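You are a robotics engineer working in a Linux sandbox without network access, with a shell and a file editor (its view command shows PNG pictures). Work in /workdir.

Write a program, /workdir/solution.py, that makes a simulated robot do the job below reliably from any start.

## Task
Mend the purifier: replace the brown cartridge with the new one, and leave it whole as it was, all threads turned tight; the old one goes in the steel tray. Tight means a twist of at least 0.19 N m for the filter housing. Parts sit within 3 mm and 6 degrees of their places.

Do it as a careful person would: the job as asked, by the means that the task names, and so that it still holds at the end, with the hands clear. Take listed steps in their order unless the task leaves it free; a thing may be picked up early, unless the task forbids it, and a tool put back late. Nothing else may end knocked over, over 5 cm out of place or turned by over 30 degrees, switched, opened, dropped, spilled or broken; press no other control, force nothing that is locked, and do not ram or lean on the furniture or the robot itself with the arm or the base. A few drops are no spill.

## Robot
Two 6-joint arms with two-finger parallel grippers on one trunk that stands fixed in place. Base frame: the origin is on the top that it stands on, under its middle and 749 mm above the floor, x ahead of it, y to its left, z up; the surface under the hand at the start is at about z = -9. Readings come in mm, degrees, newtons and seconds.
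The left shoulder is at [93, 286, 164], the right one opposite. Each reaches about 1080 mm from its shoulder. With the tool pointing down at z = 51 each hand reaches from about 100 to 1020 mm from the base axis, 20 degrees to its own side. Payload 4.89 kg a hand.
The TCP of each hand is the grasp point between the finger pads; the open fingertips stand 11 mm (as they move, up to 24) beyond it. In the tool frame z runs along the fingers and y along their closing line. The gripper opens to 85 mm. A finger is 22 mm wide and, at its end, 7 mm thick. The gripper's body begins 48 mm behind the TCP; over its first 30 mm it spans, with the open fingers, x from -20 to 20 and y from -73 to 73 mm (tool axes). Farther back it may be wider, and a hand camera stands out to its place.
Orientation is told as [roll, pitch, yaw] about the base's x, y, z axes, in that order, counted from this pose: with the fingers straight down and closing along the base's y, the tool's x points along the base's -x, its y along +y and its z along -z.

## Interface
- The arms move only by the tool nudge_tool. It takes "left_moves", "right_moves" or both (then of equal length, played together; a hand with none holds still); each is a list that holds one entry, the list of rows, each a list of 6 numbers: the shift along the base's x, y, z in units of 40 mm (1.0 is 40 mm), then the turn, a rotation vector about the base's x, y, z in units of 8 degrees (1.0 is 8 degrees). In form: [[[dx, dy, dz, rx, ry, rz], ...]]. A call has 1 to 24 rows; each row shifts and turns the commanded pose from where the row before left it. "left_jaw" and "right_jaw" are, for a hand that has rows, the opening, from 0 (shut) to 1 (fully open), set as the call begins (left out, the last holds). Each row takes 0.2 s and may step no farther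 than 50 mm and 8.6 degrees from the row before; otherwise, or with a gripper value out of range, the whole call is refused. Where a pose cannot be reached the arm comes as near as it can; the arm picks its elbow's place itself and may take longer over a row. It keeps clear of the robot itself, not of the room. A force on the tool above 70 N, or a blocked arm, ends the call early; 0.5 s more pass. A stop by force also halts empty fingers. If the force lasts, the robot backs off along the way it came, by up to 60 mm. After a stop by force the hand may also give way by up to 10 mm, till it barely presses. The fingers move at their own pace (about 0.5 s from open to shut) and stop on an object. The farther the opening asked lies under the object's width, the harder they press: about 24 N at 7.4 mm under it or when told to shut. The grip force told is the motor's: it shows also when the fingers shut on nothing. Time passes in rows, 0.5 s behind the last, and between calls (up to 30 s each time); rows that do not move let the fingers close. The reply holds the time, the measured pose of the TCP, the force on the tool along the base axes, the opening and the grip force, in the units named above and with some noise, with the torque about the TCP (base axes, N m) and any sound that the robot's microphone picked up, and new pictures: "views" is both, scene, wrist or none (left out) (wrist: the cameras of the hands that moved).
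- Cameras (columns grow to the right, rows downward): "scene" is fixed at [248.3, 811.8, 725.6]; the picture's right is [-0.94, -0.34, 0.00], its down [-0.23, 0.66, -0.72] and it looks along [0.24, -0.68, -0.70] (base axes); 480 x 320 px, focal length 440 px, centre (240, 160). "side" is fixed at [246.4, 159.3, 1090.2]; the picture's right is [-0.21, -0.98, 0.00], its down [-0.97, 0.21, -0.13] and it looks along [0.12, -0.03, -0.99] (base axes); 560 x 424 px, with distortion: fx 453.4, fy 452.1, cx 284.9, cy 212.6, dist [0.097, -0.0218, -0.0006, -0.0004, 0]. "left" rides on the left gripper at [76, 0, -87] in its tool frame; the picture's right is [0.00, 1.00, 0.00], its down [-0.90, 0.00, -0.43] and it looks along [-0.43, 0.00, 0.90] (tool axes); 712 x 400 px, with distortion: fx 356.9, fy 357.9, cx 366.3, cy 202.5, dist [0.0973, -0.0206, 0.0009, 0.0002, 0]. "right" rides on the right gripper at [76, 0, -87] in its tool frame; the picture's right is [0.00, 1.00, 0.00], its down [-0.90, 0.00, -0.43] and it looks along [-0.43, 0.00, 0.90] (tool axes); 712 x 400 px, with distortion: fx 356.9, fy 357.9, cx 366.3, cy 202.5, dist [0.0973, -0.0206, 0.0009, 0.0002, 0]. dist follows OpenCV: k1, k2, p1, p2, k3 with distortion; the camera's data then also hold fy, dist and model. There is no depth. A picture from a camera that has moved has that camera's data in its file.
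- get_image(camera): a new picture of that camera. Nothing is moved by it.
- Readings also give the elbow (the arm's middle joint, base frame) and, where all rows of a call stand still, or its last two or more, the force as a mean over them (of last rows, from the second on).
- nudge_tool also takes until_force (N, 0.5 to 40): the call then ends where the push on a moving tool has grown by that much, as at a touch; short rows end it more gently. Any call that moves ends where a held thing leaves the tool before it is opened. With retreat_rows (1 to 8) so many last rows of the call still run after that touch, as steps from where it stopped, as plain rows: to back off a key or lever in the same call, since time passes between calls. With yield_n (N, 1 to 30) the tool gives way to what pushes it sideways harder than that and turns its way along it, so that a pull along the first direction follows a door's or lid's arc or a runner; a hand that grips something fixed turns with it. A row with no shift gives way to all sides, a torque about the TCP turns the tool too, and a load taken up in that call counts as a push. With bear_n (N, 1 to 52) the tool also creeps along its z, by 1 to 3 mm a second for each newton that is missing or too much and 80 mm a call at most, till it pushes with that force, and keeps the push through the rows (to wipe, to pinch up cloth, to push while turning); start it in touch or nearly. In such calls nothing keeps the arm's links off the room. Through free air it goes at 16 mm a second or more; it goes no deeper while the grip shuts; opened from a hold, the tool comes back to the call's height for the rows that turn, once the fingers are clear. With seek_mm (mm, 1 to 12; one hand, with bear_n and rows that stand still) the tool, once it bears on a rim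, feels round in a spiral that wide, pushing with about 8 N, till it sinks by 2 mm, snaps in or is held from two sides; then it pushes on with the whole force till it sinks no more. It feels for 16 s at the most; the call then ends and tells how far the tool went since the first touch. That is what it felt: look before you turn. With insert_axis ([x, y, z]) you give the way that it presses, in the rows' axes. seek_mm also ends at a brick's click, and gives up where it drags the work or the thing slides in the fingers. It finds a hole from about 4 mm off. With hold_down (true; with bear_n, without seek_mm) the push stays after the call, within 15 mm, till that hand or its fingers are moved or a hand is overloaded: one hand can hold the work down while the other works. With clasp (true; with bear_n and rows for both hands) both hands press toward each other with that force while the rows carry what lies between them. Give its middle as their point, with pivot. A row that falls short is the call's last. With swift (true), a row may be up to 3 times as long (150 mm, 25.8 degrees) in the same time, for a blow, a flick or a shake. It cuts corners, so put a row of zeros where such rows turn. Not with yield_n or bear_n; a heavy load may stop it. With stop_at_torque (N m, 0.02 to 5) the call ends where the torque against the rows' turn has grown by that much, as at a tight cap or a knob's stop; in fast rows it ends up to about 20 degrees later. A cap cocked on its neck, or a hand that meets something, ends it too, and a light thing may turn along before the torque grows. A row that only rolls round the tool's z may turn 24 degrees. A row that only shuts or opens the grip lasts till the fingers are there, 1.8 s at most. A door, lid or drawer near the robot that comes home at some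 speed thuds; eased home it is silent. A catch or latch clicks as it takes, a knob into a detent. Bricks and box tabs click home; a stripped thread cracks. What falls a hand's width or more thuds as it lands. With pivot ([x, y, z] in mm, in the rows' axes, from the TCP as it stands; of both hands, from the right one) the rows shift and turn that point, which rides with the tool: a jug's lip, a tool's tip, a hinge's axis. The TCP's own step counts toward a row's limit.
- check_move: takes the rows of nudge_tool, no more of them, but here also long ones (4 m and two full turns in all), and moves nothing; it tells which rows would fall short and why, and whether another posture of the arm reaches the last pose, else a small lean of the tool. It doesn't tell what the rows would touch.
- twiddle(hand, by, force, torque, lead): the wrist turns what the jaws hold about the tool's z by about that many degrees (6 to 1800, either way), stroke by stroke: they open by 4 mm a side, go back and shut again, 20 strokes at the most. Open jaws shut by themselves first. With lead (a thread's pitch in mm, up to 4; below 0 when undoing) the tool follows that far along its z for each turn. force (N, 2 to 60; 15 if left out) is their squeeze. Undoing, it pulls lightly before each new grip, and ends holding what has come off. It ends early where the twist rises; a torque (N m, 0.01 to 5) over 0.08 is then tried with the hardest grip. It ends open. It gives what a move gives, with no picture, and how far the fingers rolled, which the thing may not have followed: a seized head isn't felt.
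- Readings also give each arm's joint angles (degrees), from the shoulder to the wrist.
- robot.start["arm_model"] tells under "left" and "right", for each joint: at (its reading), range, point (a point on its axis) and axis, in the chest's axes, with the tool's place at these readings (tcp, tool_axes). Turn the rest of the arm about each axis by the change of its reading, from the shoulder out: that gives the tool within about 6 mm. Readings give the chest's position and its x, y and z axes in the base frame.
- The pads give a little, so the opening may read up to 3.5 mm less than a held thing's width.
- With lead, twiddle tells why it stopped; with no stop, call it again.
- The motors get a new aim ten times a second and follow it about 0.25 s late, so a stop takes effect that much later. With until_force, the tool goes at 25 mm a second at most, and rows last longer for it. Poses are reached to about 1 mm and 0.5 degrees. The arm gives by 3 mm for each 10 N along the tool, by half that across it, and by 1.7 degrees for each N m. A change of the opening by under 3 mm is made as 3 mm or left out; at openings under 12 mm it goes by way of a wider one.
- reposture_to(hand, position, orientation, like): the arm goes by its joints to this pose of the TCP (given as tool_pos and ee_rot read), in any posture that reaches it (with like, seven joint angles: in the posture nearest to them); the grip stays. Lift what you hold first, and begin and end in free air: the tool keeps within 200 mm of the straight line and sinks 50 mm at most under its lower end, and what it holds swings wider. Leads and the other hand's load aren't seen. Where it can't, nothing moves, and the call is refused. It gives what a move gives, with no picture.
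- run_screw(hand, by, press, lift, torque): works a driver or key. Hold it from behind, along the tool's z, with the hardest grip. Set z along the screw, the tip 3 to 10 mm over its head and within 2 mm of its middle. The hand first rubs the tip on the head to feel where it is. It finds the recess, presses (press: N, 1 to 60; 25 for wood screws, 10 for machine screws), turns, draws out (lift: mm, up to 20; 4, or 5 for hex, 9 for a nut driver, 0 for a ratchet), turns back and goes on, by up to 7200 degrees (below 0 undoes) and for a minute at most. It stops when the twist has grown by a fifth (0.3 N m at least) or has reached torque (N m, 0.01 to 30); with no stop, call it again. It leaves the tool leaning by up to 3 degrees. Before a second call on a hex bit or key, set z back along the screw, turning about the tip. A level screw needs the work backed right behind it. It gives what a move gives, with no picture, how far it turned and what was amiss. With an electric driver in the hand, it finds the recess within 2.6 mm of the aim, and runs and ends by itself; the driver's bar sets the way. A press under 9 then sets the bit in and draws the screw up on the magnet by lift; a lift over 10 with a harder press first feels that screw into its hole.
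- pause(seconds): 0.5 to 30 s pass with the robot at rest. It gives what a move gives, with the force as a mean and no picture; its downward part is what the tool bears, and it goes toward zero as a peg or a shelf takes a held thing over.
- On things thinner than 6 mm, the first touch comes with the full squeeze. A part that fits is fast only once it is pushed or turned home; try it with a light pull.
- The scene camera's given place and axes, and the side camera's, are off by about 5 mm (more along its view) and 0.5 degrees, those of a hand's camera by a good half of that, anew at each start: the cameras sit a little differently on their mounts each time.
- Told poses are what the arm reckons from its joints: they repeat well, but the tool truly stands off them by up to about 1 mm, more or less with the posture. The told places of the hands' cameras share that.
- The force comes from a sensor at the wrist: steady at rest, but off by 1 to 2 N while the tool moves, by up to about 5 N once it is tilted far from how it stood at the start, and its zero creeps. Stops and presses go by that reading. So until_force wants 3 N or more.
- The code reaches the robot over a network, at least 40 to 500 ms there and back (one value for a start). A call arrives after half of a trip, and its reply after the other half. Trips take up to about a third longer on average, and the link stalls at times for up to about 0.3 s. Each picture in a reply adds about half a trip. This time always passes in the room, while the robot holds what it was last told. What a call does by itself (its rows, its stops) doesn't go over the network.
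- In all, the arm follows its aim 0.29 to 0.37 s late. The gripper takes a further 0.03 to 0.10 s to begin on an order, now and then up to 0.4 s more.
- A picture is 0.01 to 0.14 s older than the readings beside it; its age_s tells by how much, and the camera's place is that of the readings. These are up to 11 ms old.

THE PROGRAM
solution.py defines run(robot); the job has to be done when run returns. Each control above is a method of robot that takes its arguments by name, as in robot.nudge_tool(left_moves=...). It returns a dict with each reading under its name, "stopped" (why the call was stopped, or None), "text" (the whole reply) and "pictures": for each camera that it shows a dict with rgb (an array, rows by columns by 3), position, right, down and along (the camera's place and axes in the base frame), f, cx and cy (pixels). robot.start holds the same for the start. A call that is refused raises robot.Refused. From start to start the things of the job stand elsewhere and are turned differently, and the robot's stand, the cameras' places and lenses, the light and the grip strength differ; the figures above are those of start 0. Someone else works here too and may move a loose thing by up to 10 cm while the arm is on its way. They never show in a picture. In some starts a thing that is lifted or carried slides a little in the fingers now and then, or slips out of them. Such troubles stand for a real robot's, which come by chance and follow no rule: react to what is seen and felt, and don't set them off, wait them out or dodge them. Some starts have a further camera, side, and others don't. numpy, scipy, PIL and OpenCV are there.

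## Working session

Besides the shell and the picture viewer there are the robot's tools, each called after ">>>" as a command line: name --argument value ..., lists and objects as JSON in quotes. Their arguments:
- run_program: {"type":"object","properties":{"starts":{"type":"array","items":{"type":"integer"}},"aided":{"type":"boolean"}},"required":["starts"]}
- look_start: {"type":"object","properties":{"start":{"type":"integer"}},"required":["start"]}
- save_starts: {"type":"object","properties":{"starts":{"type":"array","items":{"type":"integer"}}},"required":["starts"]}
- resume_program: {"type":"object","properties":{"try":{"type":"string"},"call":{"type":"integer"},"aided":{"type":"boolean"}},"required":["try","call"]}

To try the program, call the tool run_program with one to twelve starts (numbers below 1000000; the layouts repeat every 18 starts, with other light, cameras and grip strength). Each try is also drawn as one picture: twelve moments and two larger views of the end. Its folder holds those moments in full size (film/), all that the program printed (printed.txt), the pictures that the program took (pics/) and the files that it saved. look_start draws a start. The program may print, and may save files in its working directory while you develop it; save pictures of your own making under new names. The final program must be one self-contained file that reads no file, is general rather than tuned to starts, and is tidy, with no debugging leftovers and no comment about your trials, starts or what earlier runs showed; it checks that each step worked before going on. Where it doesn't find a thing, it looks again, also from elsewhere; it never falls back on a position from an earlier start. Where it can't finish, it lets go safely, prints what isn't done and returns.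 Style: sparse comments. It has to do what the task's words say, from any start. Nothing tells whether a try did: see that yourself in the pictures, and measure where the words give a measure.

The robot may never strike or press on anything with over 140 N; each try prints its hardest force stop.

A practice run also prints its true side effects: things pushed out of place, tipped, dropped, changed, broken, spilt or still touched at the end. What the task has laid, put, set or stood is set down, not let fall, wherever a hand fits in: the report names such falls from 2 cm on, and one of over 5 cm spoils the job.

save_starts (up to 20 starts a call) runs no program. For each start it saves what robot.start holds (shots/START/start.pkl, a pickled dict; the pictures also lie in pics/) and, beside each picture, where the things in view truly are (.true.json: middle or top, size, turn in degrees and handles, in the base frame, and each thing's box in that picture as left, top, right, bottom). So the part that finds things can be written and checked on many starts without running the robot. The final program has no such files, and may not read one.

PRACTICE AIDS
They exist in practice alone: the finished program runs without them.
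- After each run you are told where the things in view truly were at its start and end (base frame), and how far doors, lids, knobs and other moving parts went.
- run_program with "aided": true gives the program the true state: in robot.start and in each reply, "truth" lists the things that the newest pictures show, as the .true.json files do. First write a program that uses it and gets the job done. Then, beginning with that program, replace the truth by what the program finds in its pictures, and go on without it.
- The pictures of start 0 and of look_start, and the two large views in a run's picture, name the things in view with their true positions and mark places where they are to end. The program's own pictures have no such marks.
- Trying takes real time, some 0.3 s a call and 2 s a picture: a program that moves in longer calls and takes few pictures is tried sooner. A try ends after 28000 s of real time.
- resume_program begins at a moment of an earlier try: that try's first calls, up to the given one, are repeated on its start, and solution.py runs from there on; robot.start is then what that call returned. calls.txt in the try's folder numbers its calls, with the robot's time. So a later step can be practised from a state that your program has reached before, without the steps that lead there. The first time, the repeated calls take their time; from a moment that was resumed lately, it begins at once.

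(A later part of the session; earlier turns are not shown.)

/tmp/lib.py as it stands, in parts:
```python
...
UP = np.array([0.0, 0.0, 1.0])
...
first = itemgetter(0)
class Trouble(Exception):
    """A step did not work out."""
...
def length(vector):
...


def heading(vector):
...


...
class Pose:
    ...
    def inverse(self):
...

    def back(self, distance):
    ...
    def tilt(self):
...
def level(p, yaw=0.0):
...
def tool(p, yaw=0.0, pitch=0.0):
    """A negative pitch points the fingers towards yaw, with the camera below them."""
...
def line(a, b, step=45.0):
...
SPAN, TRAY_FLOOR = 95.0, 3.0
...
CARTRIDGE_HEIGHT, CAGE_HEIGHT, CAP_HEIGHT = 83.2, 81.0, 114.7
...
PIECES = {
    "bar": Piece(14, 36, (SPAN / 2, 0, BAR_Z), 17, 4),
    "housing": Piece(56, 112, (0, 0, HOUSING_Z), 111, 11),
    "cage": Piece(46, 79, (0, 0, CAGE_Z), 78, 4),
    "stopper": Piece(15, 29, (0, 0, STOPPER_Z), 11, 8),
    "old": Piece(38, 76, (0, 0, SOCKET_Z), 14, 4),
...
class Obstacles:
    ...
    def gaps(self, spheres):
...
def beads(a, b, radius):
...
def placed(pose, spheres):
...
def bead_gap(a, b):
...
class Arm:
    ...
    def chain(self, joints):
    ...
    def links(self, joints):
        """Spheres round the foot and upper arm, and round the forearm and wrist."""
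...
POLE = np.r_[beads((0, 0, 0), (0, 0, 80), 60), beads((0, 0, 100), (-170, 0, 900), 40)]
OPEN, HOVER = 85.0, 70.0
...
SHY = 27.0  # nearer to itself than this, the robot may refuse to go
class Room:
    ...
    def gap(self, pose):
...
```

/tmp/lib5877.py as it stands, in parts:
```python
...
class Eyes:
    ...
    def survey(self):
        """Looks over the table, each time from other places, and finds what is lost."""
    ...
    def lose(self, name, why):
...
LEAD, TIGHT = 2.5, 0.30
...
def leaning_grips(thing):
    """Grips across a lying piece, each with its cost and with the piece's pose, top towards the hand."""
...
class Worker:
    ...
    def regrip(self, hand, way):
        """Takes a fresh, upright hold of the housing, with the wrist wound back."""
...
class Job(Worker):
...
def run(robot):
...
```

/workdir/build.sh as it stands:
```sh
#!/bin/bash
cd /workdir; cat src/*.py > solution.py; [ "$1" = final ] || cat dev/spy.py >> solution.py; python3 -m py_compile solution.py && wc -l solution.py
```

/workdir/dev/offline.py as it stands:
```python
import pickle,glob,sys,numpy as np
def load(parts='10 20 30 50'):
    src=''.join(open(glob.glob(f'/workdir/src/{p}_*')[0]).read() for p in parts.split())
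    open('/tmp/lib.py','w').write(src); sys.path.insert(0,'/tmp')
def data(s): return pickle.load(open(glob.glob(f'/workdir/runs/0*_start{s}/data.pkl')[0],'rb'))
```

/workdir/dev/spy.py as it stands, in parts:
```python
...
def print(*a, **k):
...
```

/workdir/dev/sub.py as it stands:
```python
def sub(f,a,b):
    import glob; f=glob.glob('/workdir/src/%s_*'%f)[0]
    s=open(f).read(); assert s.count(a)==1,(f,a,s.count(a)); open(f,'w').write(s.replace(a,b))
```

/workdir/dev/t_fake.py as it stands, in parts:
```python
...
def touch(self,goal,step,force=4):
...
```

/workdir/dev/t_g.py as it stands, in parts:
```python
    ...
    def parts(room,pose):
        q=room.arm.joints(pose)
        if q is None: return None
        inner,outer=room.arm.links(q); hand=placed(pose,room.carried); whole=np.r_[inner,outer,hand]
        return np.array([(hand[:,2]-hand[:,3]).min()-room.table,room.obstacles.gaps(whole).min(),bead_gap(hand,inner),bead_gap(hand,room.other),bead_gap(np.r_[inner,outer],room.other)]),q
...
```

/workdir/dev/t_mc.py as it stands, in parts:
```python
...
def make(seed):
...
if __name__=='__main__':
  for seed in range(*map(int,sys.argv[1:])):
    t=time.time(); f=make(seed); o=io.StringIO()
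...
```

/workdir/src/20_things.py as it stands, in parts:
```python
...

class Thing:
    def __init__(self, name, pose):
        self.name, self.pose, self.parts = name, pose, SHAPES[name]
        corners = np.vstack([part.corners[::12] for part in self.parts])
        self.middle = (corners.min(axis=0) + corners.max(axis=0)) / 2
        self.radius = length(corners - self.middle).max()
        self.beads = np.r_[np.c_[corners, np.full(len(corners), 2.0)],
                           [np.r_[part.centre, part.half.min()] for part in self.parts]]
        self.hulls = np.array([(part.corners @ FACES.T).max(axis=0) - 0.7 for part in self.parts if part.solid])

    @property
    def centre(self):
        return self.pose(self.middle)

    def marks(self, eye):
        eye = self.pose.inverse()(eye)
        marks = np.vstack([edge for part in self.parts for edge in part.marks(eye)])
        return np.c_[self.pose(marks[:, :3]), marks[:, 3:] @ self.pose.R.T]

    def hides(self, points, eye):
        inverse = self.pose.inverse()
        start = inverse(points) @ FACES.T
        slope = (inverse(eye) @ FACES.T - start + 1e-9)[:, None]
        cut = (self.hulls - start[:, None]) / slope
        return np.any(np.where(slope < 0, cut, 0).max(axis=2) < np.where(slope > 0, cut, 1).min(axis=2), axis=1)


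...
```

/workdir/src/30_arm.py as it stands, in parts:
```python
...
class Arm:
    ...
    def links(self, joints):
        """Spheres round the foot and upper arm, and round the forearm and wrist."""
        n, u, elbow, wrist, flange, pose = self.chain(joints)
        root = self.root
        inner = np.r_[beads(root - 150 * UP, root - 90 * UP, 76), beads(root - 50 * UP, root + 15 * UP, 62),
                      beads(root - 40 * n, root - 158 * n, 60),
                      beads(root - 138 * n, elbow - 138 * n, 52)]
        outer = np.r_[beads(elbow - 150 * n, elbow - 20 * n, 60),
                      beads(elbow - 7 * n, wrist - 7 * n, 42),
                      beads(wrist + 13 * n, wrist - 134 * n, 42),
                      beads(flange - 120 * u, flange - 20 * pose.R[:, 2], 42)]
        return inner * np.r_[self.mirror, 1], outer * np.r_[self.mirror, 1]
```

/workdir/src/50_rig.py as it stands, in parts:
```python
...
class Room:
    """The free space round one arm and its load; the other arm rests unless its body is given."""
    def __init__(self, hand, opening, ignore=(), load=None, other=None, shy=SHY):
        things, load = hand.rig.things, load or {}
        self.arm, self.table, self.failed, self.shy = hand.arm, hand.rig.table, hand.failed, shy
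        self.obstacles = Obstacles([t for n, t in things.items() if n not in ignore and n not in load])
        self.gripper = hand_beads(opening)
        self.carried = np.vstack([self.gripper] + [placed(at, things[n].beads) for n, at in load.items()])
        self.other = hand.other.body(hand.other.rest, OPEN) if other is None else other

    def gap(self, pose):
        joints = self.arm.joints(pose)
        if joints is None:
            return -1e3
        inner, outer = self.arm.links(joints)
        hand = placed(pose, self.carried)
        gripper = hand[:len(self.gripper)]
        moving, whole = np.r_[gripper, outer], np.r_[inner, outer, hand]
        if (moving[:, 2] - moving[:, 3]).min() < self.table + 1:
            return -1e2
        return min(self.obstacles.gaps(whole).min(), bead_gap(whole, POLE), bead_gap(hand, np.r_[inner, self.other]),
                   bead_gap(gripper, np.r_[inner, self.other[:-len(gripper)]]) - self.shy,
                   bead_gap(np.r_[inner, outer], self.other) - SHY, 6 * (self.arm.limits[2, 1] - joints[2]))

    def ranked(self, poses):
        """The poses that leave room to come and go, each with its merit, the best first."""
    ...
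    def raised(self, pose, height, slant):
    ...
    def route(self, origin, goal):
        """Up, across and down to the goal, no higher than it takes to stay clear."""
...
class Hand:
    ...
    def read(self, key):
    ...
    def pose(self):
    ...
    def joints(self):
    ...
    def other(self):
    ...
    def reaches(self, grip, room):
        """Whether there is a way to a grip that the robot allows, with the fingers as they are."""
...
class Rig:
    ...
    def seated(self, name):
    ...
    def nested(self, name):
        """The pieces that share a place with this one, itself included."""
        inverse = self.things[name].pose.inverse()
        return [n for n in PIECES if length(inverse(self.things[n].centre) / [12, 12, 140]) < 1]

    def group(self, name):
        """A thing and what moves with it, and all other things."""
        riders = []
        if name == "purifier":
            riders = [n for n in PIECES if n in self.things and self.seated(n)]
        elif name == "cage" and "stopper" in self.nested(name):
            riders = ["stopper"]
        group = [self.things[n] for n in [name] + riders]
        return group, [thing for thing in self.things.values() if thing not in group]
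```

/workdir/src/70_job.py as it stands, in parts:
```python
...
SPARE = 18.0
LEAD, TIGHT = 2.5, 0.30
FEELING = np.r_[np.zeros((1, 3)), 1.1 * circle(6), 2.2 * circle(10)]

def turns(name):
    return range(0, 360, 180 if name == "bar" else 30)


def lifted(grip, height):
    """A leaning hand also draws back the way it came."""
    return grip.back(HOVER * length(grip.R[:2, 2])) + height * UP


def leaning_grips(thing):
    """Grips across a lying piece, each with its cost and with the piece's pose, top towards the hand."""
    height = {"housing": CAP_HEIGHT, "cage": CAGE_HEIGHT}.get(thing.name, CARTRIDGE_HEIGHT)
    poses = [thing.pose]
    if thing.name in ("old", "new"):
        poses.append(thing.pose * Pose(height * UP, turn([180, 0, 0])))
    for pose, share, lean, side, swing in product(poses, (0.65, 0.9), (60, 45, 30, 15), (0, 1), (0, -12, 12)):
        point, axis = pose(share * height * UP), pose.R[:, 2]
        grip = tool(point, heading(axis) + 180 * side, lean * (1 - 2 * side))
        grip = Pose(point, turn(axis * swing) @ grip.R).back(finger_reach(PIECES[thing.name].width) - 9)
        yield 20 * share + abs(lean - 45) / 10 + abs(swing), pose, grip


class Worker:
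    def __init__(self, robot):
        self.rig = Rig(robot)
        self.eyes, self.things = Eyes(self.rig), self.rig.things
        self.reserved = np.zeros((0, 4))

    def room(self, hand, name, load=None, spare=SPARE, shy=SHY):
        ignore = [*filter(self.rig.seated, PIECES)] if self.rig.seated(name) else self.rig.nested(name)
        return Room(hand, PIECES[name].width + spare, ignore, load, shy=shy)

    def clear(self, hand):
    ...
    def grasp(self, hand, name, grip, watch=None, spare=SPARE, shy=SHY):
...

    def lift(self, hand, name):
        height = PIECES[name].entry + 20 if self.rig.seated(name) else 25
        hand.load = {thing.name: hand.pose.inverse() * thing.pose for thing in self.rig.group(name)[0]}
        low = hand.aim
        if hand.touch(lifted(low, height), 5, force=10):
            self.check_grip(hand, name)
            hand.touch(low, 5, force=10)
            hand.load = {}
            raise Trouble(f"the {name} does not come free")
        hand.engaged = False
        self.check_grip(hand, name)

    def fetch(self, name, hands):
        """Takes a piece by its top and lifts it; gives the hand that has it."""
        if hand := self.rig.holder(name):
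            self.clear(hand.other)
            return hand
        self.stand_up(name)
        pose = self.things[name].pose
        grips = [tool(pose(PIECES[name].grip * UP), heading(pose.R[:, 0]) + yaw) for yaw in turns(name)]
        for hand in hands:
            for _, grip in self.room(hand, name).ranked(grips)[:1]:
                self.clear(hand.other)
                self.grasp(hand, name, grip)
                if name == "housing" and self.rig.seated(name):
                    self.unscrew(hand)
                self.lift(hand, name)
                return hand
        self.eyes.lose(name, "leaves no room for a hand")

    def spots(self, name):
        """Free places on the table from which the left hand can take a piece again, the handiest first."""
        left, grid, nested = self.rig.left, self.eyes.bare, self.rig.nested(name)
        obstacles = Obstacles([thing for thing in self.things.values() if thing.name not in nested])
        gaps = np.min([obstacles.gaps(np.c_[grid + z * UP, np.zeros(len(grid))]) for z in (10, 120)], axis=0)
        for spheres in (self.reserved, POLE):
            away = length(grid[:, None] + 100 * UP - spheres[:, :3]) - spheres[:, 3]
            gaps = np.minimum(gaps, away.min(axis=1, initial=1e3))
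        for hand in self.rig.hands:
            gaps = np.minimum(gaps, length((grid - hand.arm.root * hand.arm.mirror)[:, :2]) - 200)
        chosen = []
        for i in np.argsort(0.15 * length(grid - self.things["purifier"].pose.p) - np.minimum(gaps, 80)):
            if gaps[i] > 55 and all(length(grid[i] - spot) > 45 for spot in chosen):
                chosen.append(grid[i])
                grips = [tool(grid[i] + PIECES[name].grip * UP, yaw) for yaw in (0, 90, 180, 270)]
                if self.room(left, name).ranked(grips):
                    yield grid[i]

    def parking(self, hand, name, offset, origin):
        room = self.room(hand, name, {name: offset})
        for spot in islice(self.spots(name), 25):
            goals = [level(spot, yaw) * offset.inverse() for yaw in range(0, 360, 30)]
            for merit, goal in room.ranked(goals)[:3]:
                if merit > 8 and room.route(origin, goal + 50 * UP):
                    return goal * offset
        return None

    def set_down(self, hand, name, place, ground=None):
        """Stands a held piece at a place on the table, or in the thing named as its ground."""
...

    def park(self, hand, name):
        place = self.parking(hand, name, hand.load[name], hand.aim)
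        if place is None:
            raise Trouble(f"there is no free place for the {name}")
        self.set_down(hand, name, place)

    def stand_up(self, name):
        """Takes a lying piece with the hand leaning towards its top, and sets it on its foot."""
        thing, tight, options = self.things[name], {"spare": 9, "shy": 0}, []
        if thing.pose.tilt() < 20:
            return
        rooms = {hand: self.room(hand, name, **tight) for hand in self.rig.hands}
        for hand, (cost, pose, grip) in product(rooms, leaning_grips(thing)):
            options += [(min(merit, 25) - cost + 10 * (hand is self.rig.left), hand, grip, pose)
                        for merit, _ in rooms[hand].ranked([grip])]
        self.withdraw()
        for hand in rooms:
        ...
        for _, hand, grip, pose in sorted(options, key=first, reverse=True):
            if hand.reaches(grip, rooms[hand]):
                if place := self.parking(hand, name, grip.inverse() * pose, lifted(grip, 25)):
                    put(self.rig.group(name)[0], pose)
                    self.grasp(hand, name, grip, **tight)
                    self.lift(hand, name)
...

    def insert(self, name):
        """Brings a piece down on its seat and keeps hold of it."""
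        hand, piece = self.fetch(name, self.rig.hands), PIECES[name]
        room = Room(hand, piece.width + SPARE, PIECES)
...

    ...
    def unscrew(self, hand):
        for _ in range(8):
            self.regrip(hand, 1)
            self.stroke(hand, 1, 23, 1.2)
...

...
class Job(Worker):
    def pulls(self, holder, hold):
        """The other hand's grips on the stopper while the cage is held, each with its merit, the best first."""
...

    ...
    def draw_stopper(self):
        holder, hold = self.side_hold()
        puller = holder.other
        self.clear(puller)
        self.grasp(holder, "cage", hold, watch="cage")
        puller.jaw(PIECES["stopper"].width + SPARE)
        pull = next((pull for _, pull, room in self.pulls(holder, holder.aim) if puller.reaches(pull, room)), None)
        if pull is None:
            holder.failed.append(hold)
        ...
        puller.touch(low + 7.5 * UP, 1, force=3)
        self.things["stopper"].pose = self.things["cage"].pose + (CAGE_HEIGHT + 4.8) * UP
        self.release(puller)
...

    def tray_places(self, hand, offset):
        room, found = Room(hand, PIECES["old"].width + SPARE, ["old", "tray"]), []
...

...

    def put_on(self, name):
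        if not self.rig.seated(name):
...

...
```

```bash
cd /workdir && ls runs | tr '\n' ' '; ls; grep -il stopper runs/0{0,1}[0-9]_*/printed.txt | head -20; for f in runs/00[2-7]_start0/printed.txt; do echo $f; cut -c1-200 $f | tail -12; done
```

```text
002_start0 003_start0 004_start0 005_start0 006_start0 007_start0 008_start0 009_start18 009_start35 010_start19 010_start20 010_start21 010_start22 010_start23 010_start24 010_start25 010_start26 010_start27 010_start28 010_start29 010_start30 011_start31 011_start32 011_start33 011_start34 012_start0 012_start1 013_start0 014_start0 015_start0 016_start0 016_start1 017_start36 017_start37 017_start43 017_start44 018_start43 023_start43 024_start43 __pycache__
build.sh
dev
pics
runs
shots
solution.py
src
start0
runs/005_start0/printed.txt
runs/006_start0/printed.txt
runs/007_start0/printed.txt
runs/012_start0/printed.txt
runs/016_start0/printed.txt
runs/016_start1/printed.txt
runs/017_start43/printed.txt
runs/002_start0/printed.txt
right_joint angles: [-17.1, -16.7, 0.0, 99.1, 82.5, 90.0, -17.1]
right_elbow: [-54.1, -377.0, 571.0]
left joints allow a turn about the tool's z of: [150.0, -190.0]
chest position: [0.2, 0.1, 164.1]
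chest axes: [[1.0, 0.0001, 0.0], [-0.0001, 1.0, 0.0], [0.0, 0.0, 1.0]]
 t 10.9 [355.4, 131.3, 214.6] [0.1, 0.3, -44.9] F [-1.0, -0.4, -0.1] T [0.04, -0.13, 0.02] op 85.2 0.0 q [25.5, -10.8, 0.0, 119.3, 108.3, 90.2, -19.3]
 t 12.1 [390.7, 165.4, 214.7] [-0.2, -0.3, -44.9] F [-0.6, 0.2, -0.2] T [-0.05, -0.12, 0.01] op 85.2 0.0 q [18.7, -10.5, 0.0, 119.2, 108.8, 89.7, -26.2]
 t 15.3 [402.2, 178.0, 262.1] [0.2, 0.0, -135.1] F [-0.9, 0.0, -0.2] T [-0.02, -0.14, 0.0] op 85.2 0.1 q [16.5, -12.0, 0.0, 113.2, 101.3, 89.9, -118.5]
 t 17.2 [463.5, 238.7, 182.6] [0.2, -40.0, -135.3] F [-0.5, -0.7, -0.3] T [0.02, -0.05, -0.01] op 85.2 0.0 q [-7.1, 8.1, 0.0, 106.2, 80.9, 66.7, -149.4]
 t 19.2 [390.0, 269.7, 181.3] [-0.3, -40.0, -89.7] F [-1.5, -0.1, -0.7] T [-0.07, -0.16, 0.16] op 85.2 0.1 q [-24.8, -20.5, 0.0, 134.9, 94.8, 54.4, -121.0]
dict_keys(['stopped', 'text', 'clock', 'left_tool_pos', 'left_ee_rot', 'left_wrist_force', 'left_wrist_torque', 'left_opening', 'left_gripper_force', 'left_joint angles', 'left_elbow', 'right_tool_pos
[{'name': 'purifier base', 'centre': [337.0, 112.0, 84.0], 'size': [260.0, 110.0, 186.0], 'yaw': -135.0, 'tilt': 0, 'foot_top_z': [-9.0, 177.0]}, {'name': 'new cartridge', 'centre': [382.0, 400.0, 44.
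runs/003_start0/printed.txt
     purifier base [337.0, 112.0, 84.0] [260.0, 110.0, 186.0] yaw -135.0 tilt 0 [-9.0, 177.0]
     locking bar [356.0, 131.0, 219.0] [128.0, 30.0, 32.0] yaw -135.0 tilt 0 [203.0, 236.0]
 t 16.5 [356.2, 131.6, 239.9] [-0.4, -0.1, 45.1] F [-0.4, 0.0, -0.9] T [0.01, -0.07, 0.01] op 13.9 24.1 q [25.3, -12.2, 0.0, 116.8, 105.0, 90.0, 70.4]
 t 18.8 [520.0, 399.8, 239.9] [0.4, 0.0, 0.0] F [-0.1, -0.1, -0.8] T [-0.01, -0.02, 0.02] op 13.9 24.1 q [-14.2, -5.0, 0.0, 110.6, 105.7, 90.4, -14.2]
 t 20.5 [519.6, 399.5, 40.4] [-0.2, -0.1, 0.1] F [-0.9, -0.1, -0.4] T [0.01, -0.15, 0.01] op 13.9 24.0 q [-14.5, 11.6, 0.0, 128.0, 139.6, 89.8, -14.4]
STOP stopped in row 3 (left hand): the force on the tool changed by as much as was asked; the commanded pose now lies on the row's line, as far along as the tool got
 t 21.6 [519.7, 399.4, 39.0] [-0.2, 0.0, 0.1] F [-1.0, 0.3, 0.6] T [-0.03, -0.13, 0.02] op 13.9 23.8 q [-14.5, 11.7, 0.0, 128.0, 139.6, 89.8, -14.4]
   | left joints allow a turn about the tool's z of: [160.0, -190.0] | stopped in row 3 (left hand): the force on the tool changed by as much as was asked; the commanded pose now lies on the row's lin
     locking bar [519.0, 400.0, 13.0] [128.0, 30.0, 32.0] yaw 179.0 tilt 7 [-9.0, 35.0]
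 t 24.5 [520.5, 399.8, 240.5] [-0.1, -0.1, 0.1] F [-0.4, 0.2, -0.1] T [-0.04, -0.07, 0.0] op 40.1 0.1 q [-14.5, -5.0, 0.0, 110.5, 105.5, 89.8, -14.4]
 t 26.6 [389.3, 165.5, 239.7] [0.0, 0.2, -45.3] F [-0.9, 0.4, 0.0] T [-0.02, -0.11, -0.01] op 84.7 0.1 q [18.9, -11.5, 0.0, 116.1, 104.4, 90.0, -26.4]
 t 27.8 [389.7, 165.4, 189.9] [0.1, 0.2, -45.3] F [-0.4, -0.2, -0.1] T [0.02, -0.05, 0.02] op 84.7 0.1 q [19.0, -9.0, 0.0, 121.7, 112.6, 90.2, -26.3]
runs/004_start0/printed.txt
     purifier base [337.0, 112.0, 84.0] [260.0, 110.0, 186.0] yaw -135.0 tilt 0 [-9.0, 177.0]
     filter housing [390.0, 165.0, 91.0] [56.0, 56.0, 133.0] yaw 66.0 tilt 0 [24.0, 157.0]
     filter housing [322.0, 98.0, 89.0] [56.0, 56.0, 133.0] yaw -135.0 tilt 0 [23.0, 156.0]
 t 56.8 [390.0, 164.9, 137.8] [0.1, 0.0, 98.7] F [-1.6, -2.7, 7.7] T [0.04, -0.01, -0.03] op 55.9 23.4 q [19.0, -5.0, 0.0, 127.0, 121.9, 89.9, 117.7]
     purifier base [337.0, 112.0, 84.0] [260.0, 110.0, 186.0] yaw -135.0 tilt 0 [-9.0, 177.0]
     filter housing [390.0, 165.0, 91.0] [56.0, 56.0, 133.0] yaw 98.0 tilt 0 [24.0, 157.0]
     filter housing [322.0, 98.0, 89.0] [56.0, 56.0, 133.0] yaw -135.0 tilt 0 [23.0, 156.0]
 t 58.9 [390.0, 164.6, 138.2] [0.1, 0.1, 130.6] F [-1.5, -2.9, 7.6] T [0.08, -0.03, -0.05] op 55.9 24.0 q [18.9, -5.1, 0.0, 127.1, 122.0, 89.9, 149.5]
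     purifier base [337.0, 112.0, 84.0] [260.0, 110.0, 186.0] yaw -135.0 tilt 0 [-9.0, 177.0]
     filter housing [390.0, 165.0, 91.0] [56.0, 56.0, 133.0] yaw 130.0 tilt 0 [24.0, 157.0]
     filter housing [322.0, 98.0, 89.0] [56.0, 56.0, 133.0] yaw -135.0 tilt 0 [23.0, 156.0]
   | left joints allow a turn about the tool's z of: [320.0, -20.0]
runs/005_start0/printed.txt
     new cartridge [382.0, 400.0, 44.0] [38.0, 38.0, 83.0] yaw 5.0 tilt 0 [3.0, 86.0]
     carbon block [322.0, 98.0, 76.0] [38.0, 38.0, 83.0] yaw -135.0 tilt 0 [34.0, 117.0]
     guard cage [389.0, 165.0, 80.0] [46.0, 46.0, 81.0] yaw -135.0 tilt 0 [39.0, 120.0]
     bore stopper [389.0, 165.0, 121.0] [30.0, 30.0, 24.0] yaw -135.0 tilt 0 [109.0, 133.0]
     guard cage [322.0, 98.0, 80.0] [46.0, 46.0, 81.0] yaw -135.0 tilt 0 [39.0, 120.0]
     locking bar [519.0, 400.0, 13.0] [128.0, 30.0, 32.0] yaw 179.0 tilt 7 [-9.0, 35.0]
     filter housing [389.0, 165.0, 226.0] [56.0, 56.0, 133.0] yaw -87.0 tilt 0 [160.0, 293.0]
     filter housing [322.0, 98.0, 89.0] [56.0, 56.0, 133.0] yaw -135.0 tilt 0 [23.0, 156.0]
     brown cartridge [389.0, 165.0, 76.0] [38.0, 38.0, 83.0] yaw -135.0 tilt 0 [34.0, 117.0]
     scrap [281.0, -192.0, -5.0] [144.0, 124.0] yaw -83.0 tilt None None
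     purifier leaflet [586.0, 60.0, 124.0] [420.0, 193.0, 265.0] yaw -103.0 tilt 0 [-9.0, 256.0]
     peg stand [398.0, 379.0, 4.0] [90.0, 90.0, 26.0] yaw -130.0 tilt 0 [-9.0, 17.0]
runs/006_start0/printed.txt
     brown cartridge [379.0, 530.0, 32.0] [38.0, 38.0, 83.0] yaw -135.0 tilt 0 [-9.0, 74.0]
 t 181.0 [389.8, 165.1, 113.9] [-0.3, -0.3, -45.0] F [-0.4, 0.3, -0.3] T [-0.03, -0.04, 0.0] op 0.0 17.4 q [18.7, -2.9, 0.0, 129.4, 126.6, 89.7, -26.3]
 t 182.3 [389.9, 165.3, 115.8] [-0.3, -0.3, -45.0] F [-0.7, 0.2, -0.3] T [-0.05, -0.08, 0.0] op 0.0 17.3 q [18.7, -3.2, 0.0, 129.2, 126.2, 89.7, -26.3]
 t 183.7 [389.7, 165.4, 117.7] [-0.3, -0.3, -45.0] F [-1.1, 0.8, -0.3] T [-0.11, -0.14, -0.01] op 0.0 17.1 q [18.7, -3.4, 0.0, 129.1, 125.8, 89.7, -26.3]
 t 186.8 [389.2, 165.6, 290.6] [0.0, 0.0, -45.0] F [-1.1, 0.2, -0.6] T [-0.05, -0.15, 0.01] op 0.0 16.4 q [19.0, -13.0, 0.0, 109.6, 96.7, 90.0, -26.0]
 t 191.3 [281.5, -192.0, 289.5] [0.2, 0.2, -45.0] F [-0.7, 0.4, -0.4] T [-0.06, -0.08, 0.02] op 0.0 17.0 q [58.3, 20.2, 0.0, 74.3, 94.3, 90.2, 13.3]
 t 193.1 [281.5, -191.9, 84.5] [0.1, 0.0, -45.0] F [-0.9, 0.3, 0.2] T [-0.03, -0.11, 0.02] op 0.0 16.9 q [58.3, 28.9, 0.0, 93.3, 122.2, 90.1, 13.3]
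brown down t 196.4 [281.2, -191.6, 60.7] [0.1, 0.0, -45.0] F [-0.4, 0.1, -0.3] T [-0.03, -0.03, 0.05] op 0.0 16.9 q [58.3, 30.7, 0.0, 94.7, 125.4, 90.1, 13.3]
 t 203.4 [390.2, 165.3, 180.5] [0.1, -0.1, -45.0] F [-0.8, 0.0, 0.0] T [0.0, -0.11, 0.02] op 85.2 0.0 q [18.9, -8.4, 0.0, 122.8, 114.5, 90.0, -26.0]
 t 206.5 [389.3, 165.3, 109.8] [-0.1, 0.2, -135.1] F [-0.5, -0.1, 0.4] T [0.01, -0.08, 0.04] op 85.2 0.1 q [19.1, -2.5, 0.0, 129.6, 127.1, 90.2, -116.0]
 t 210.0 [396.7, 208.6, 100.8] [0.1, -35.1, -100.1] F [-1.6, 0.4, -1.0] T [-0.15, -0.15, 0.18] op 85.2 0.0 q [-9.7, -5.8, 0.0, 138.3, 119.2, 57.2, -113.7]
 t 213.7 [382.5, 399.4, 150.3] [-0.1, 0.0, -45.1] F [-0.6, -0.6, -0.3] T [0.09, -0.09, 0.02] op 85.2 0.0 q [-20.9, -22.3, 0.0, 137.2, 114.8, 90.0, -66.0]
runs/007_start0/printed.txt
     bore stopper [389.0, 165.0, 121.0] [30.0, 30.0, 24.0] yaw -135.0 tilt 0 [109.0, 134.0]
 t 159.3 [389.1, 164.8, 150.5] [0.3, 0.0, -44.9] F [-0.6, 0.6, -0.4] T [-0.1, -0.08, 0.02] op 14.9 24.4 q [19.2, -6.3, 0.0, 125.9, 119.8, 90.3, -25.7]
 t 160.6 [389.2, 165.0, 152.0] [0.3, 0.0, -44.9] F [-0.5, 0.0, -0.9] T [0.0, -0.05, 0.0] op 14.9 24.1 q [19.2, -6.4, 0.0, 125.8, 119.5, 90.3, -25.7]
 t 161.9 [389.4, 165.1, 153.8] [0.3, 0.0, -44.9] F [-0.5, 0.0, -0.9] T [-0.01, -0.07, 0.0] op 14.9 23.6 q [19.2, -6.5, 0.0, 125.6, 119.2, 90.3, -25.7]
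 t 163.2 [389.0, 164.9, 154.9] [0.3, 0.0, -44.9] F [-0.7, 0.2, -0.8] T [-0.02, -0.1, -0.01] op 14.9 24.0 q [19.2, -6.6, 0.0, 125.5, 119.0, 90.3, -25.7]
 t 164.5 [388.9, 165.2, 156.6] [0.3, 0.0, -44.9] F [-0.7, -0.1, -0.8] T [0.0, -0.1, -0.01] op 14.9 23.8 q [19.2, -6.8, 0.0, 125.4, 118.7, 90.3, -25.7]
 t 165.9 [389.2, 165.0, 158.4] [0.3, 0.0, -44.9] F [-0.3, 0.0, -1.0] T [0.0, -0.05, 0.0] op 14.9 23.5 q [19.2, -6.9, 0.0, 125.2, 118.4, 90.3, -25.7]
 t 167.4 [389.1, 165.0, 175.1] [-0.1, 0.2, -44.9] F [-0.6, 0.3, -1.4] T [-0.05, -0.08, 0.0] op 14.9 23.3 q [19.0, -8.0, 0.0, 123.3, 115.0, 90.0, -25.9]
     guard cage [388.0, 165.0, 105.0] [46.0, 46.0, 81.0] yaw -135.0 tilt 0 [65.0, 146.0]
     bore stopper [389.0, 165.0, 147.0] [30.0, 30.0, 24.0] yaw -135.0 tilt 0 [135.0, 159.0]
     guard cage [322.0, 98.0, 80.0] [46.0, 46.0, 81.0] yaw -135.0 tilt 0 [39.0, 120.0]
     brown cartridge [389.0, 165.0, 101.0] [38.0, 38.0, 83.0] yaw -135.0 tilt 0 [60.0, 143.0]
```

```bash
cd /workdir && grep -E "stopper|brown|guard cage \[3[7-9]|STOP|^[a-z]" runs/006_start0/printed.txt | cut -c1-130 | uniq | head -50; grep -vE "^\s*$" runs/006_start0/solution.py | tail -32 | cut -c1-220
```

```text
STOP stopped in row 7 (left hand): the force on the tool changed by as much as was asked; the commanded pose now lies on the row's
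housing down t 147.8 [480.7, 520.1, 102.0] [0.1, 0.0, -44.9] F [-0.9, -0.2, 0.3] T [0.01, -0.11, 0.02] op 55.7 23.6 q [-31.4, 0.7,
grip cage t 157.8 [390.1, 165.0, 118.8] [-0.1, 0.0, -44.9] F [-1.1, 0.5, 3.1] T [-0.03, -0.07, 0.01] op 46.3 23.7 q [18.9, -3.3, 0
     guard cage [389.0, 166.0, 80.0] [46.0, 46.0, 81.0] yaw -135.0 tilt 0 [39.0, 120.0]
     bore stopper [389.0, 166.0, 121.0] [30.0, 30.0, 24.0] yaw -135.0 tilt 0 [109.0, 133.0]
     bore stopper [322.0, 98.0, 121.0] [30.0, 30.0, 24.0] yaw -135.0 tilt 0 [109.0, 133.0]
     guard cage [389.0, 166.0, 202.0] [46.0, 46.0, 81.0] yaw -135.0 tilt 0 [161.0, 243.0]
     bore stopper [389.0, 166.0, 243.0] [30.0, 30.0, 24.0] yaw -135.0 tilt 0 [231.0, 256.0]
     brown cartridge [389.0, 166.0, 198.0] [38.0, 38.0, 83.0] yaw -135.0 tilt 0 [156.0, 240.0]
STOP stopped in row 5 (left hand): the force on the tool changed by as much as was asked; the commanded pose now lies on the row's
cage down t 170.6 [380.0, 530.1, 75.2] [-0.1, 0.0, -45.0] F [-0.2, 0.3, 0.6] T [0.01, -0.08, 0.03] op 46.3 24.1 q [-42.3, -10.6, 0
     guard cage [379.0, 530.0, 36.0] [46.0, 46.0, 81.0] yaw -135.0 tilt 0 [-4.0, 77.0]
     bore stopper [379.0, 530.0, 78.0] [30.0, 30.0, 24.0] yaw -135.0 tilt 0 [66.0, 90.0]
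grip brown t 179.7 [389.7, 165.3, 111.8] [-0.3, -0.3, -45.0] F [-0.9, 0.5, -0.3] T [-0.07, -0.11, 0.03] op 0.0 17.1 q [18.7, -2.7,
     brown cartridge [379.0, 530.0, 32.0] [38.0, 38.0, 83.0] yaw -135.0 tilt 0 [-9.0, 74.0]
brown down t 196.4 [281.2, -191.6, 60.7] [0.1, 0.0, -45.0] F [-0.4, 0.1, -0.3] T [-0.03, -0.03, 0.05] op 0.0 16.9 q [58.3, 30.7, 0
    x.go(h,[389.4,165.2,220],R)
    x.go(h,[389.4,165.2,180],R,jaw=66,views='wrist'); x.st(h)
    x.go(h,[389.4,165.2,118],R,step=20,views='wrist'); x.st(h)
    x.jaw(h,0,views='wrist'); x.st(h,'grip cage'); x.tr('cage','stopper')
    for i in range(3):
        x.call('nudge_tool', left_moves=[[[0,0,2/40,0,0,0]]+[[0]*6]*2]); x.st(h)
    x.go(h,[389.4,165.2,240],R,step=10,views='both'); x.st(h); x.tr('cage','stopper','brown')
    x.go(h,[380,530,240],R)
    x.go(h,[380,530,80],R); x.st(h)
    x.go(h,[380,530,60],R,step=2,until_force=4); x.st(h,'cage down')
    x.jaw(h,70,views='wrist'); x.tr('cage','stopper')
    x.go(h,[380,530,220],R,views='wrist')
    x.go(h,[389.4,165.2,220],R)
    x.go(h,[389.4,165.2,180],R,jaw=60,views='wrist'); x.st(h)
    x.go(h,[389.4,165.2,112],R,step=20,views='wrist'); x.st(h)
    x.jaw(h,0,views='wrist'); x.st(h,'grip brown'); x.tr('brown')
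    for i in range(3):
        x.call('nudge_tool', left_moves=[[[0,0,2/40,0,0,0]]+[[0]*6]*2]); x.st(h)
    x.go(h,[389.4,165.2,290],R,step=15,views='both'); x.st(h); x.tr('brown')
    x.go('right',[400,-600,380])
    x.go(h,[281,-192,290],R,views='wrist'); x.st(h)
    x.go(h,[281,-192,85],R); x.st(h)
    x.go(h,[281,-192,60],R,step=2,until_force=4); x.st(h,'brown down')
    x.jaw(h,70,views='wrist'); x.tr('brown')
    x.go(h,[281,-192,250],R,views='both')
    x.go(h,[389.4,165.2,250],R,jaw=85)
    x.go(h,[389.4,165.2,180],R,views='wrist'); x.st(h)
    x.go(h,[389.4,165.2,110],rpy(0,0,-135),views='wrist'); x.st(h)
    x.go(h,[400,240,160],rpy(0,0,-100))
    x.lookat(h, [389.4,165.2,40], 180, rpy(0,-35,-100)); x.st(h)
    x.go(h,[382,330,200],R)
    x.go(h,[382,400,150],R,views='wrist'); x.st(h)
```

```bash
cd /workdir/dev && python3 - <<'E'
from sub import sub
sub(50,'''        elif name == "cage" and "stopper" in self.nested(name):
            riders = ["stopper"]
''','''        elif name == "cage":
            pinned = length(self.things["stopper"].pose.p - self.things[name].pose(CAGE_HEIGHT * UP)) < 2
            riders = [n for n in self.nested(name) if n == "stopper" or pinned and n in CARTRIDGES]
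''')
sub(20,'''

class Thing:''','''CARTRIDGES = ("old", "new")


class Thing:''')
sub(70,'thing.name in ("old", "new")','thing.name in CARTRIDGES')
sub(70,'''def turns(name):
    return range(0, 360, 180 if name == "bar" else 30)


def lifted(grip, height):
    """A leaning hand also draws back the way it came."""
    return grip.back(HOVER * length(grip.R[:2, 2])) + height * UP
''','''def turns(name):
    return range(0, 360, 180 if name == "bar" else 30)


def top_grip(name, yaw, lean):
    return tool(PIECES[name].grip * UP, yaw, lean)
''')
sub(70,'''    def lift(self, hand, name):
        height = PIECES[name].entry + 20 if self.rig.seated(name) else 25
''','''    def lift(self, hand, name, shift):
''')
sub(70,"hand.touch(lifted(low, height), 5, force=10)","hand.touch(low + shift, 5, force=10)")
s=open('/workdir/src/70_job.py').read()
a=s.index("    def fetch(self"); b=s.index("    def spots(self")
sub(70,s[a:b],'''    def fetch(self, name, ways=None):
        """Takes a piece by its top and lifts it, in the first of the ways that has room; gives the hand."""
        if hand := self.rig.holder(name):
            self.clear(hand.other)
            return hand
        self.stand_up(name)
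        for lean, hand in ways or self.ways:
            grips = [self.things[name].pose * top_grip(name, yaw, lean) for yaw in turns(name)]
            for _, grip in self.room(hand, name).ranked(grips)[:1]:
                self.clear(hand.other)
                self.grasp(hand, name, grip)
                if name == "housing" and self.rig.seated(name):
                    self.unscrew(hand)
                self.lift(hand, name, (PIECES[name].entry + 20) * UP)
                return hand
        self.eyes.lose(name, "leaves no room for a hand")

''')
sub(70,'''        self.reserved = np.zeros((0, 4))

    def room(''','''        self.reserved = np.zeros((0, 4))
        self.ways = list(product((0, -25, 25), self.rig.hands))

    def room(''')
sub(70,'''    def parking(self, hand, name, offset, origin):
        room = self.room(hand, name, {name: offset})
        for spot in islice(self.spots(name), 25):
            goals = [level(spot, yaw) * offset.inverse() for yaw in range(0, 360, 30)]
''','''    def parking(self, hand, name, offset, origin, suits=None):
        room, group = self.room(hand, name, {name: offset}), self.rig.group(name)[0]
        foot = min(group[0].pose.inverse()(thing.pose.p)[2] for thing in group)
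        for place in islice(filter(suits, (Pose(spot - foot * UP) for spot in self.spots(name))), 25):
            goals = [level(place.p, yaw) * offset.inverse() for yaw in range(0, 360, 30)]
''')
sub(70,'''    def park(self, hand, name):
        place = self.parking(hand, name, hand.load[name], hand.aim)
''','''    def park(self, hand, name, suits=None):
        place = self.parking(hand, name, hand.load[name], hand.aim, suits)
''')
sub(70,'''            if hand.reaches(grip, rooms[hand]):
                if place := self.parking(hand, name, grip.inverse() * pose, lifted(grip, 25)):
''','''            shift = 25 * UP - 50 * grip.R[:, 2]
            if hand.reaches(grip, rooms[hand]):
                if place := self.parking(hand, name, grip.inverse() * pose, grip + shift):
''')
sub(70,'''                    self.lift(hand, name)
''','''                    self.lift(hand, name, shift)
''')
sub(70,"self.fetch(name, self.rig.hands), PIECES[name]","self.fetch(name), PIECES[name]")
s=open('/workdir/src/70_job.py').read()
a=s.index("    def pulls(self"); b=s.index("        puller = holder.other\n")
sub(70,s[a:b],'''    def pulls(self, cage, holder, hold):
        """The other hand's grips on the stopper while the cage is held, with their merits, the best first."""
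        body, found = holder.body(hold, PIECES["cage"].width), []
        room = Room(holder.other, PIECES["stopper"].width + SPARE, self.rig.nested("cage"), other=body, shy=0)
        for yaw in (180, 150, 210, 30, 330):
            pull = top_grip("stopper", heading(hold.R[:, 2]) + yaw, 0) + cage(CAGE_HEIGHT * UP)
            if min(room.gap(pull), room.gap(pull.back(HOVER))) > 6:
                found.append((min(bead_gap(placed(pull, room.gripper), room.other_arm) - 17, 40), pull, room))
        return sorted(found, key=first, reverse=True)

    def side_hold(self, cage):
        """The best hand and its pose to hold the cage from the side, if there is room for that."""
        holds = [tool(cage(55 * UP), yaw, pitch).back(4) for yaw, pitch in product(range(0, 360, 5), (-55, -65))]
        options = [(min(merit, pull[0]) + 30 * abs(hold.R[2, 2]), hand, hold) for hand in self.rig.hands
                   for merit, hold in self.room(hand, "cage").ranked(holds) for pull in self.pulls(cage, hand, hold)]
        return max(options, key=first, default=())[1:]

    def prepare(self):
        """Keeps the room for holding the cage free of parked things."""
        if plan := self.side_hold(self.things["cage"].pose):
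            hand, hold = plan
            self.reserved = np.vstack([hand.body(hold.back(distance), OPEN) for distance in (0, HOVER)])

    def take_off(self, name):
        if self.rig.seated(name) or self.rig.holder(name) or "old" in self.rig.nested(name):
            self.park(self.fetch(name), name)

    def draw_stopper(self):
        cage = self.things["cage"]
        if self.rig.holder("cage") or cage.pose.tilt() > 20 or not self.side_hold(cage.pose):
            self.park(self.fetch("cage"), "cage", self.side_hold)
        if not (plan := self.side_hold(cage.pose)):
            raise Trouble("there is no room to hold the cage")
        holder, hold = plan
''')
sub(70,'''        pull = next((pull for _, pull, room in self.pulls(holder, holder.aim) if puller.reaches(pull, room)), None)
''','''        pulls = self.pulls(cage.pose, holder, holder.aim)
        pull = next((pull for _, pull, room in pulls if puller.reaches(pull, room)), None)
''')
sub(70,'''self.things["stopper"].pose = self.things["cage"].pose + (CAGE_HEIGHT + 4.8) * UP''','''self.things["stopper"].pose = cage.pose + (CAGE_HEIGHT + 4.8) * UP''')
sub(70,'''self.rig.nested("cage"), other=body, shy=0)''','''self.beside("cage"), other=body, shy=0)''')
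sub(70,'''    def room(self, hand, name, load=None, spare=SPARE, shy=SHY):
        ignore = [*filter(self.rig.seated, PIECES)] if self.rig.seated(name) else self.rig.nested(name)
        return Room(hand, PIECES[name].width + spare, ignore, load, shy=shy)
''','''    def room(self, hand, name, load=None, spare=SPARE, **options):
        ignore = [*filter(self.rig.seated, PIECES)] if self.rig.seated(name) else self.rig.nested(name)
        return Room(hand, PIECES[name].width + spare, ignore, load, **options)
''')
sub(70,'''Room(holder.other, PIECES["stopper"].width + SPARE, self.beside("cage"), other=body, shy=0)''','''self.room(holder.other, "stopper", other=body, shy=0)''')
sub(50,'''if other is None else other
''','''if other is None else other
        self.other_arm = self.other[:-len(self.gripper)]
''')
sub(50,"np.r_[inner, self.other[:-len(gripper)]]","np.r_[inner, self.other_arm]")
s=open('/workdir/src/70_job.py').read()
a=s.index("    def tray_places(self"); b=s.index("    def put_on(self")
sub(70,s[a:b],'''    def tray_place(self, hand, grip):
        """The merit of the best place in the tray for the brown cartridge with this grip, and that place."""
        room, found = Room(hand, PIECES["old"].width + SPARE, ["old", "tray"]), []
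        for x, y in product((0, -32, 32), (0, -22, 22)):
            spot = self.things["tray"].pose((x, y, TRAY_FLOOR))
            goals = [level(spot, yaw) * grip for yaw in turns("old")]
            found += [(merit - np.hypot(x, y) / 6, goal * grip.inverse()) for merit, goal in room.ranked(goals)]
        return max(found, key=first, default=(-99, None))

    def discard(self):
        if np.all(np.abs(self.things["tray"].pose.inverse()(self.things["old"].centre)) < (62, 52, 50)):
            if not self.rig.holder("old"):
                return
        merits = {(lean, hand): self.tray_place(hand, top_grip("old", 0, lean))[0] for lean, hand in self.ways}
        hand = self.fetch("old", sorted(merits, key=lambda way: -min(merits[way], 10)))
        _, place = self.tray_place(hand, hand.load["old"].inverse())
        if place is None:
            self.park(hand, "old")
            raise Trouble(f"the {hand.name} hand has no room at the tray")
        self.set_down(hand, "old", place, "tray")

''')
E
(for i in 18 27; do python3 t_fake.py $(seq $i $((i+8))) & done; wait) | sort -n | cut -c1-200 | grep -E "Try|r old|Err"; (OMP_NUM_THREADS=1 timeout 500 python3 t_mc.py 0 144 2 > /tmp/a.txt & OMP_NUM_THREADS=1 timeout 500 python3 t_mc.py 1 144 2 > /tmp/b.txt; wait); cat /tmp/a.txt /tmp/b.txt | wc -l;  cat /tmp/a.txt /tmp/b.txt | grep Trying | cut -c1-220
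```

```text
6 309 5.2  l new [140  50]  l bar [440 160]  l housing [160 130]  l cage [440 270]  r old [ 193 -266] ok 
15 279 5.0  l bar [250 170]  l housing [ 350 -100]  l cage [300 270]  r old [ 184 -267] ok 
144
52 FAIL 209,267/-49 2 Trying to take the cage off: the left hand has no free way to [340. 300. 127.]
15 FAIL 333,25/-168 1 Trying to take the locking bar off: the right hand has no free way to [ 480. -420.  400.]
35 FAIL 259,321/-97 7 Trying to stand the new cartridge up: the new lies where no hand can stand it up Trying ASSERT ['new']
143 FAIL 237,306/-81 6 Trying to stand the new cartridge up: the new lies where no hand can stand it up Trying ASSERT ['new']
```

```bash
cd /workdir/dev && python3 - <<'E'
from sub import sub
sub(50,'''        return [n for n in PIECES if length(inverse(self.things[n].centre) / [12, 12, 140]) < 1]''','''        return [n for n in PIECES if self.holder(n) is self.holder(name)
                and length(inverse(self.things[n].centre) / [12, 12, 140]) < 1]''')
s=open('t_h.py').read(); open('why.py','w').write(s[:s.index('for seed in')])
E
cat > t_h.py <<'E'
exec(open('why.py').read())
J0=Job.__init__
def init(s,r):
    global j; j=s; J0(s,r)
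Job.__init__=init; Job.give_up=lambda s:None
with contextlib.redirect_stdout(io.StringIO()): run(make(15))
h=j.rig.right; print(h.aim.p,h.aim.R[:,2],h.joints,j.rig.left.aim.p); room=Room(h,85,other=h.other.body()); print(why(room,h.aim),why(room,h.rest))
for seed in 35,143:
    j=Job(make(seed)); j.eyes.survey(); t=j.things['new']; print(seed,t.centre,t.pose.R[:,2],j.things['stand'].pose.p,j.things['purifier'].pose.p)
    for h in j.rig.hands:
        room=j.room(h,'new',spare=9,shy=0); G=[g for c,p,g in leaning_grips(t)]; ok=[g for m,g in room.ranked(G)]
        print(h.name,len(ok),sum(bool(room.route(h.rest,g.back(70))) for g in ok),*[why(room,g) for g in G[::3]])
E
python3 t_h.py; python3 t_mc.py 52 53
```

```text
[ 350. -310.  400.] [-0.34  0.   -0.94] [ -3.74 -15.22  92.36  57.18  91.28  -3.52] [350. 130. 400.]
tr-5 tr-5
35 [168.59 543.14  18.  ] [0.18 0.98 0.  ] [288.67 457.78   0.  ] [259.94 321.9    0.  ]
left 13 0 se50 j5 se44 j5 se5 el48 j2 j2 se70 j5 se66 j5 se27 j5 se-10 el12 ik ik ik ik ik ik ik ik ik ik ik ik ik ik ik ik
right 0 0 ik ik ik ik ik ik ik ik ik ik ik ik ik ik ik ik j5 ot-100 j5 ot-103 j5 ot-104 j5 ot-48 j5 ot-115 j5 ot-115 j5 ot-107 j5 ot-63
143 [176.82 540.38  18.  ] [-0.1  -0.99  0.  ] [312.82 495.3    0.  ] [237.24 306.15   0.  ]
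left 13 0 ik ik ik ik ik ik ik ik ik ik ik ik ik ik ik ik se50 j5 se40 j5 se2 j5 j2 j2 pu58 j5 pu58 j5 se24 j5 se-12 j5
right 0 0 j5 ot-83 j5 ot-89 ot-89 ot-89 ot-41 ot-41 j5 ot-89 j5 ot-98 ot-101 ot-101 ot-57 ot-57 ik ik ik ik ik ik ik ik ik ik ik ik ik ik ik ik
52 FAIL 209,267/-49 7 Trying to screw the housing tight: the housing does not get tight Trying to screw the housing tight: the housing binds before it is down
```

```bash
cd /workdir/dev && python3 - <<'E'
from sub import sub
sub(30,'''        """Spheres round the foot and upper arm, and round the forearm and wrist."""
        n, u, elbow, wrist, flange, pose = self.chain(joints)
        root = self.root
        inner = np.r_[beads(root - 150 * UP, root - 90 * UP, 76), beads(root - 50 * UP, root + 15 * UP, 62),
                      beads(root - 40 * n, root - 158 * n, 60),
                      beads(root - 138 * n, elbow - 138 * n, 52)]
''','''        """Spheres round the foot, round the upper arm, and round the forearm and wrist."""
        n, u, elbow, wrist, flange, pose = self.chain(joints)
        root = self.root
        foot = np.r_[beads(root - 150 * UP, root - 90 * UP, 76), beads(root - 50 * UP, root + 15 * UP, 62)]
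        inner = np.r_[beads(root - 40 * n, root - 158 * n, 60), beads(root - 138 * n, elbow - 138 * n, 52)]
''')
sub(30,"return inner * np.r_[self.mirror, 1], outer * np.r_[self.mirror, 1]","return [spheres * np.r_[self.mirror, 1] for spheres in (foot, inner, outer)]")
sub(50,"inner, outer = self.arm.links(joints)","foot, inner, outer = self.arm.links(joints)")
sub(50,'''        return min(self.obstacles.gaps(whole).min(), bead_gap(whole, POLE), bead_gap(hand, np.r_[inner, self.other]),
                   bead_gap(gripper, np.r_[inner, self.other_arm]) - self.shy,
''','''        return min(self.obstacles.gaps(whole).min(), bead_gap(whole, POLE),
                   bead_gap(hand, np.r_[foot, inner, self.other]),
                   bead_gap(gripper, np.r_[foot, inner, self.other_arm]) - self.shy,
''')
sub(70,'''        for _ in range(8):
            self.regrip(hand, 1)''','''        for _ in range(STROKES):
            self.regrip(hand, 1)''')
sub(70,'''        for _ in range(8):
            self.regrip(hand, -1)''','''        for _ in range(STROKES):
            self.regrip(hand, -1)''')
sub(70,"LEAD, TIGHT = 2.5, 0.30","LEAD, STROKES, TIGHT = 2.5, 20, 0.30")
E
sed -i 's/inner,outer=room.arm.links(q);/foot,inner,outer=room.arm.links(q); inner=np.r_[foot,inner];/' why.py
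cat > t_h.py <<'E'
exec(open('why.py').read())
for seed in 35,:
    j=Job(make(seed)); j.eyes.survey(); t=j.things['new']; h=j.rig.left
    room=j.room(h,'new',spare=9,shy=0); G=[g for c,p,g in leaning_grips(t)]; ok=[g for m,g in room.ranked(G)]
    print(h.arm.joints(h.rest))
    for g in ok[::3]:
        g=g.back(70); b=room.raised(g,400,0); qa,qb=h.arm.joints(h.rest),h.arm.joints(b); print(h.arm.joints(g),qb)
        print('  ',*[why(room,p) for p in line(g,b,40)],'|',*[why(room,p) for p in line(g,room.raised(g,400,.6),40)]); 
        if qb is not None: print('   ',*[why(room,h.arm.pose(qa+(qb-qa)*i/10)) for i in range(11)])
E
python3 t_h.py
```

```text
[-18.62 -12.1   92.95  80.85  90.   -18.62]
[-98.58 -12.25 138.61  94.26  89.56 -22.33] [-98.58 -21.25  96.78  43.43  89.56 -22.33]
   se72 se67 se71 pu80 pu80 pu80 pu80 pu80 | pu80 pu80 pu80 pu80 pu80 pu80 pu79 pu78 pu78 pu77
    pu57 pu41 pu30 pu25 pu27 pu36 pu50 pu68 pu76 pu80 pu80
[-99.92 -16.12 141.21  92.99  90.28 -23.47] [-99.92 -24.24  98.47  42.13  90.28 -23.47]
   se50 se44 se48 se63 pu80 pu80 pu80 pu80 | se67 pu80 pu80 pu80 pu80 pu80 pu79 pu78 pu78 pu77
    pu57 pu41 pu30 pu25 pu27 pu37 pu51 pu70 pu77 pu80 pu80
[-87.13   1.91 131.66  88.81  95.32  -5.34] [-87.13 -12.07  93.    36.17  95.32  -5.34]
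   pu78 pu78 pu78 pu78 pu78 pu78 pu78 pu78 pu78 | pu77 pu77 pu76 pu76 pu75 pu74 pu74 pu73 pu72 pu72
    pu57 pu43 pu33 pu26 pu25 pu29 pu37 pu50 pu65 pu74 pu78
[-86.21  16.98 123.7   80.85  95.72  -3.32] [-86.21  -2.57  89.82  27.42  95.72  -3.32]
   pu78 pu78 pu78 pu78 pu78 pu78 pu78 pu78 pu78 | pu77 pu77 pu76 pu76 pu75 pu74 pu74 pu73 pu72 pu72
    pu57 pu44 pu33 pu26 pu25 pu28 pu37 pu49 pu63 pu73 pu78
[-106.53  -32.58  147.35   95.97   86.46  150.9 ] [-106.53  -33.96  102.37   49.6    86.46  150.9 ]
   se31 se29 se35 se51 se74 pu80 pu80 pu80 | se57 se80 pu80 pu80 pu80 pu80 pu80 pu79 pu78
    pu57 pu40 pu29 pu25 pu30 pu42 pu60 pu74 pu79 pu80 pu80
```

```bash
cd /workdir/dev && (for i in 18 27; do python3 t_fake.py $(seq $i $((i+8))) & done; wait) | sort -n | cut -c1-200 | grep -c " ok"; cd .. && ./build.sh
```

```text
18
1410 solution.py
```

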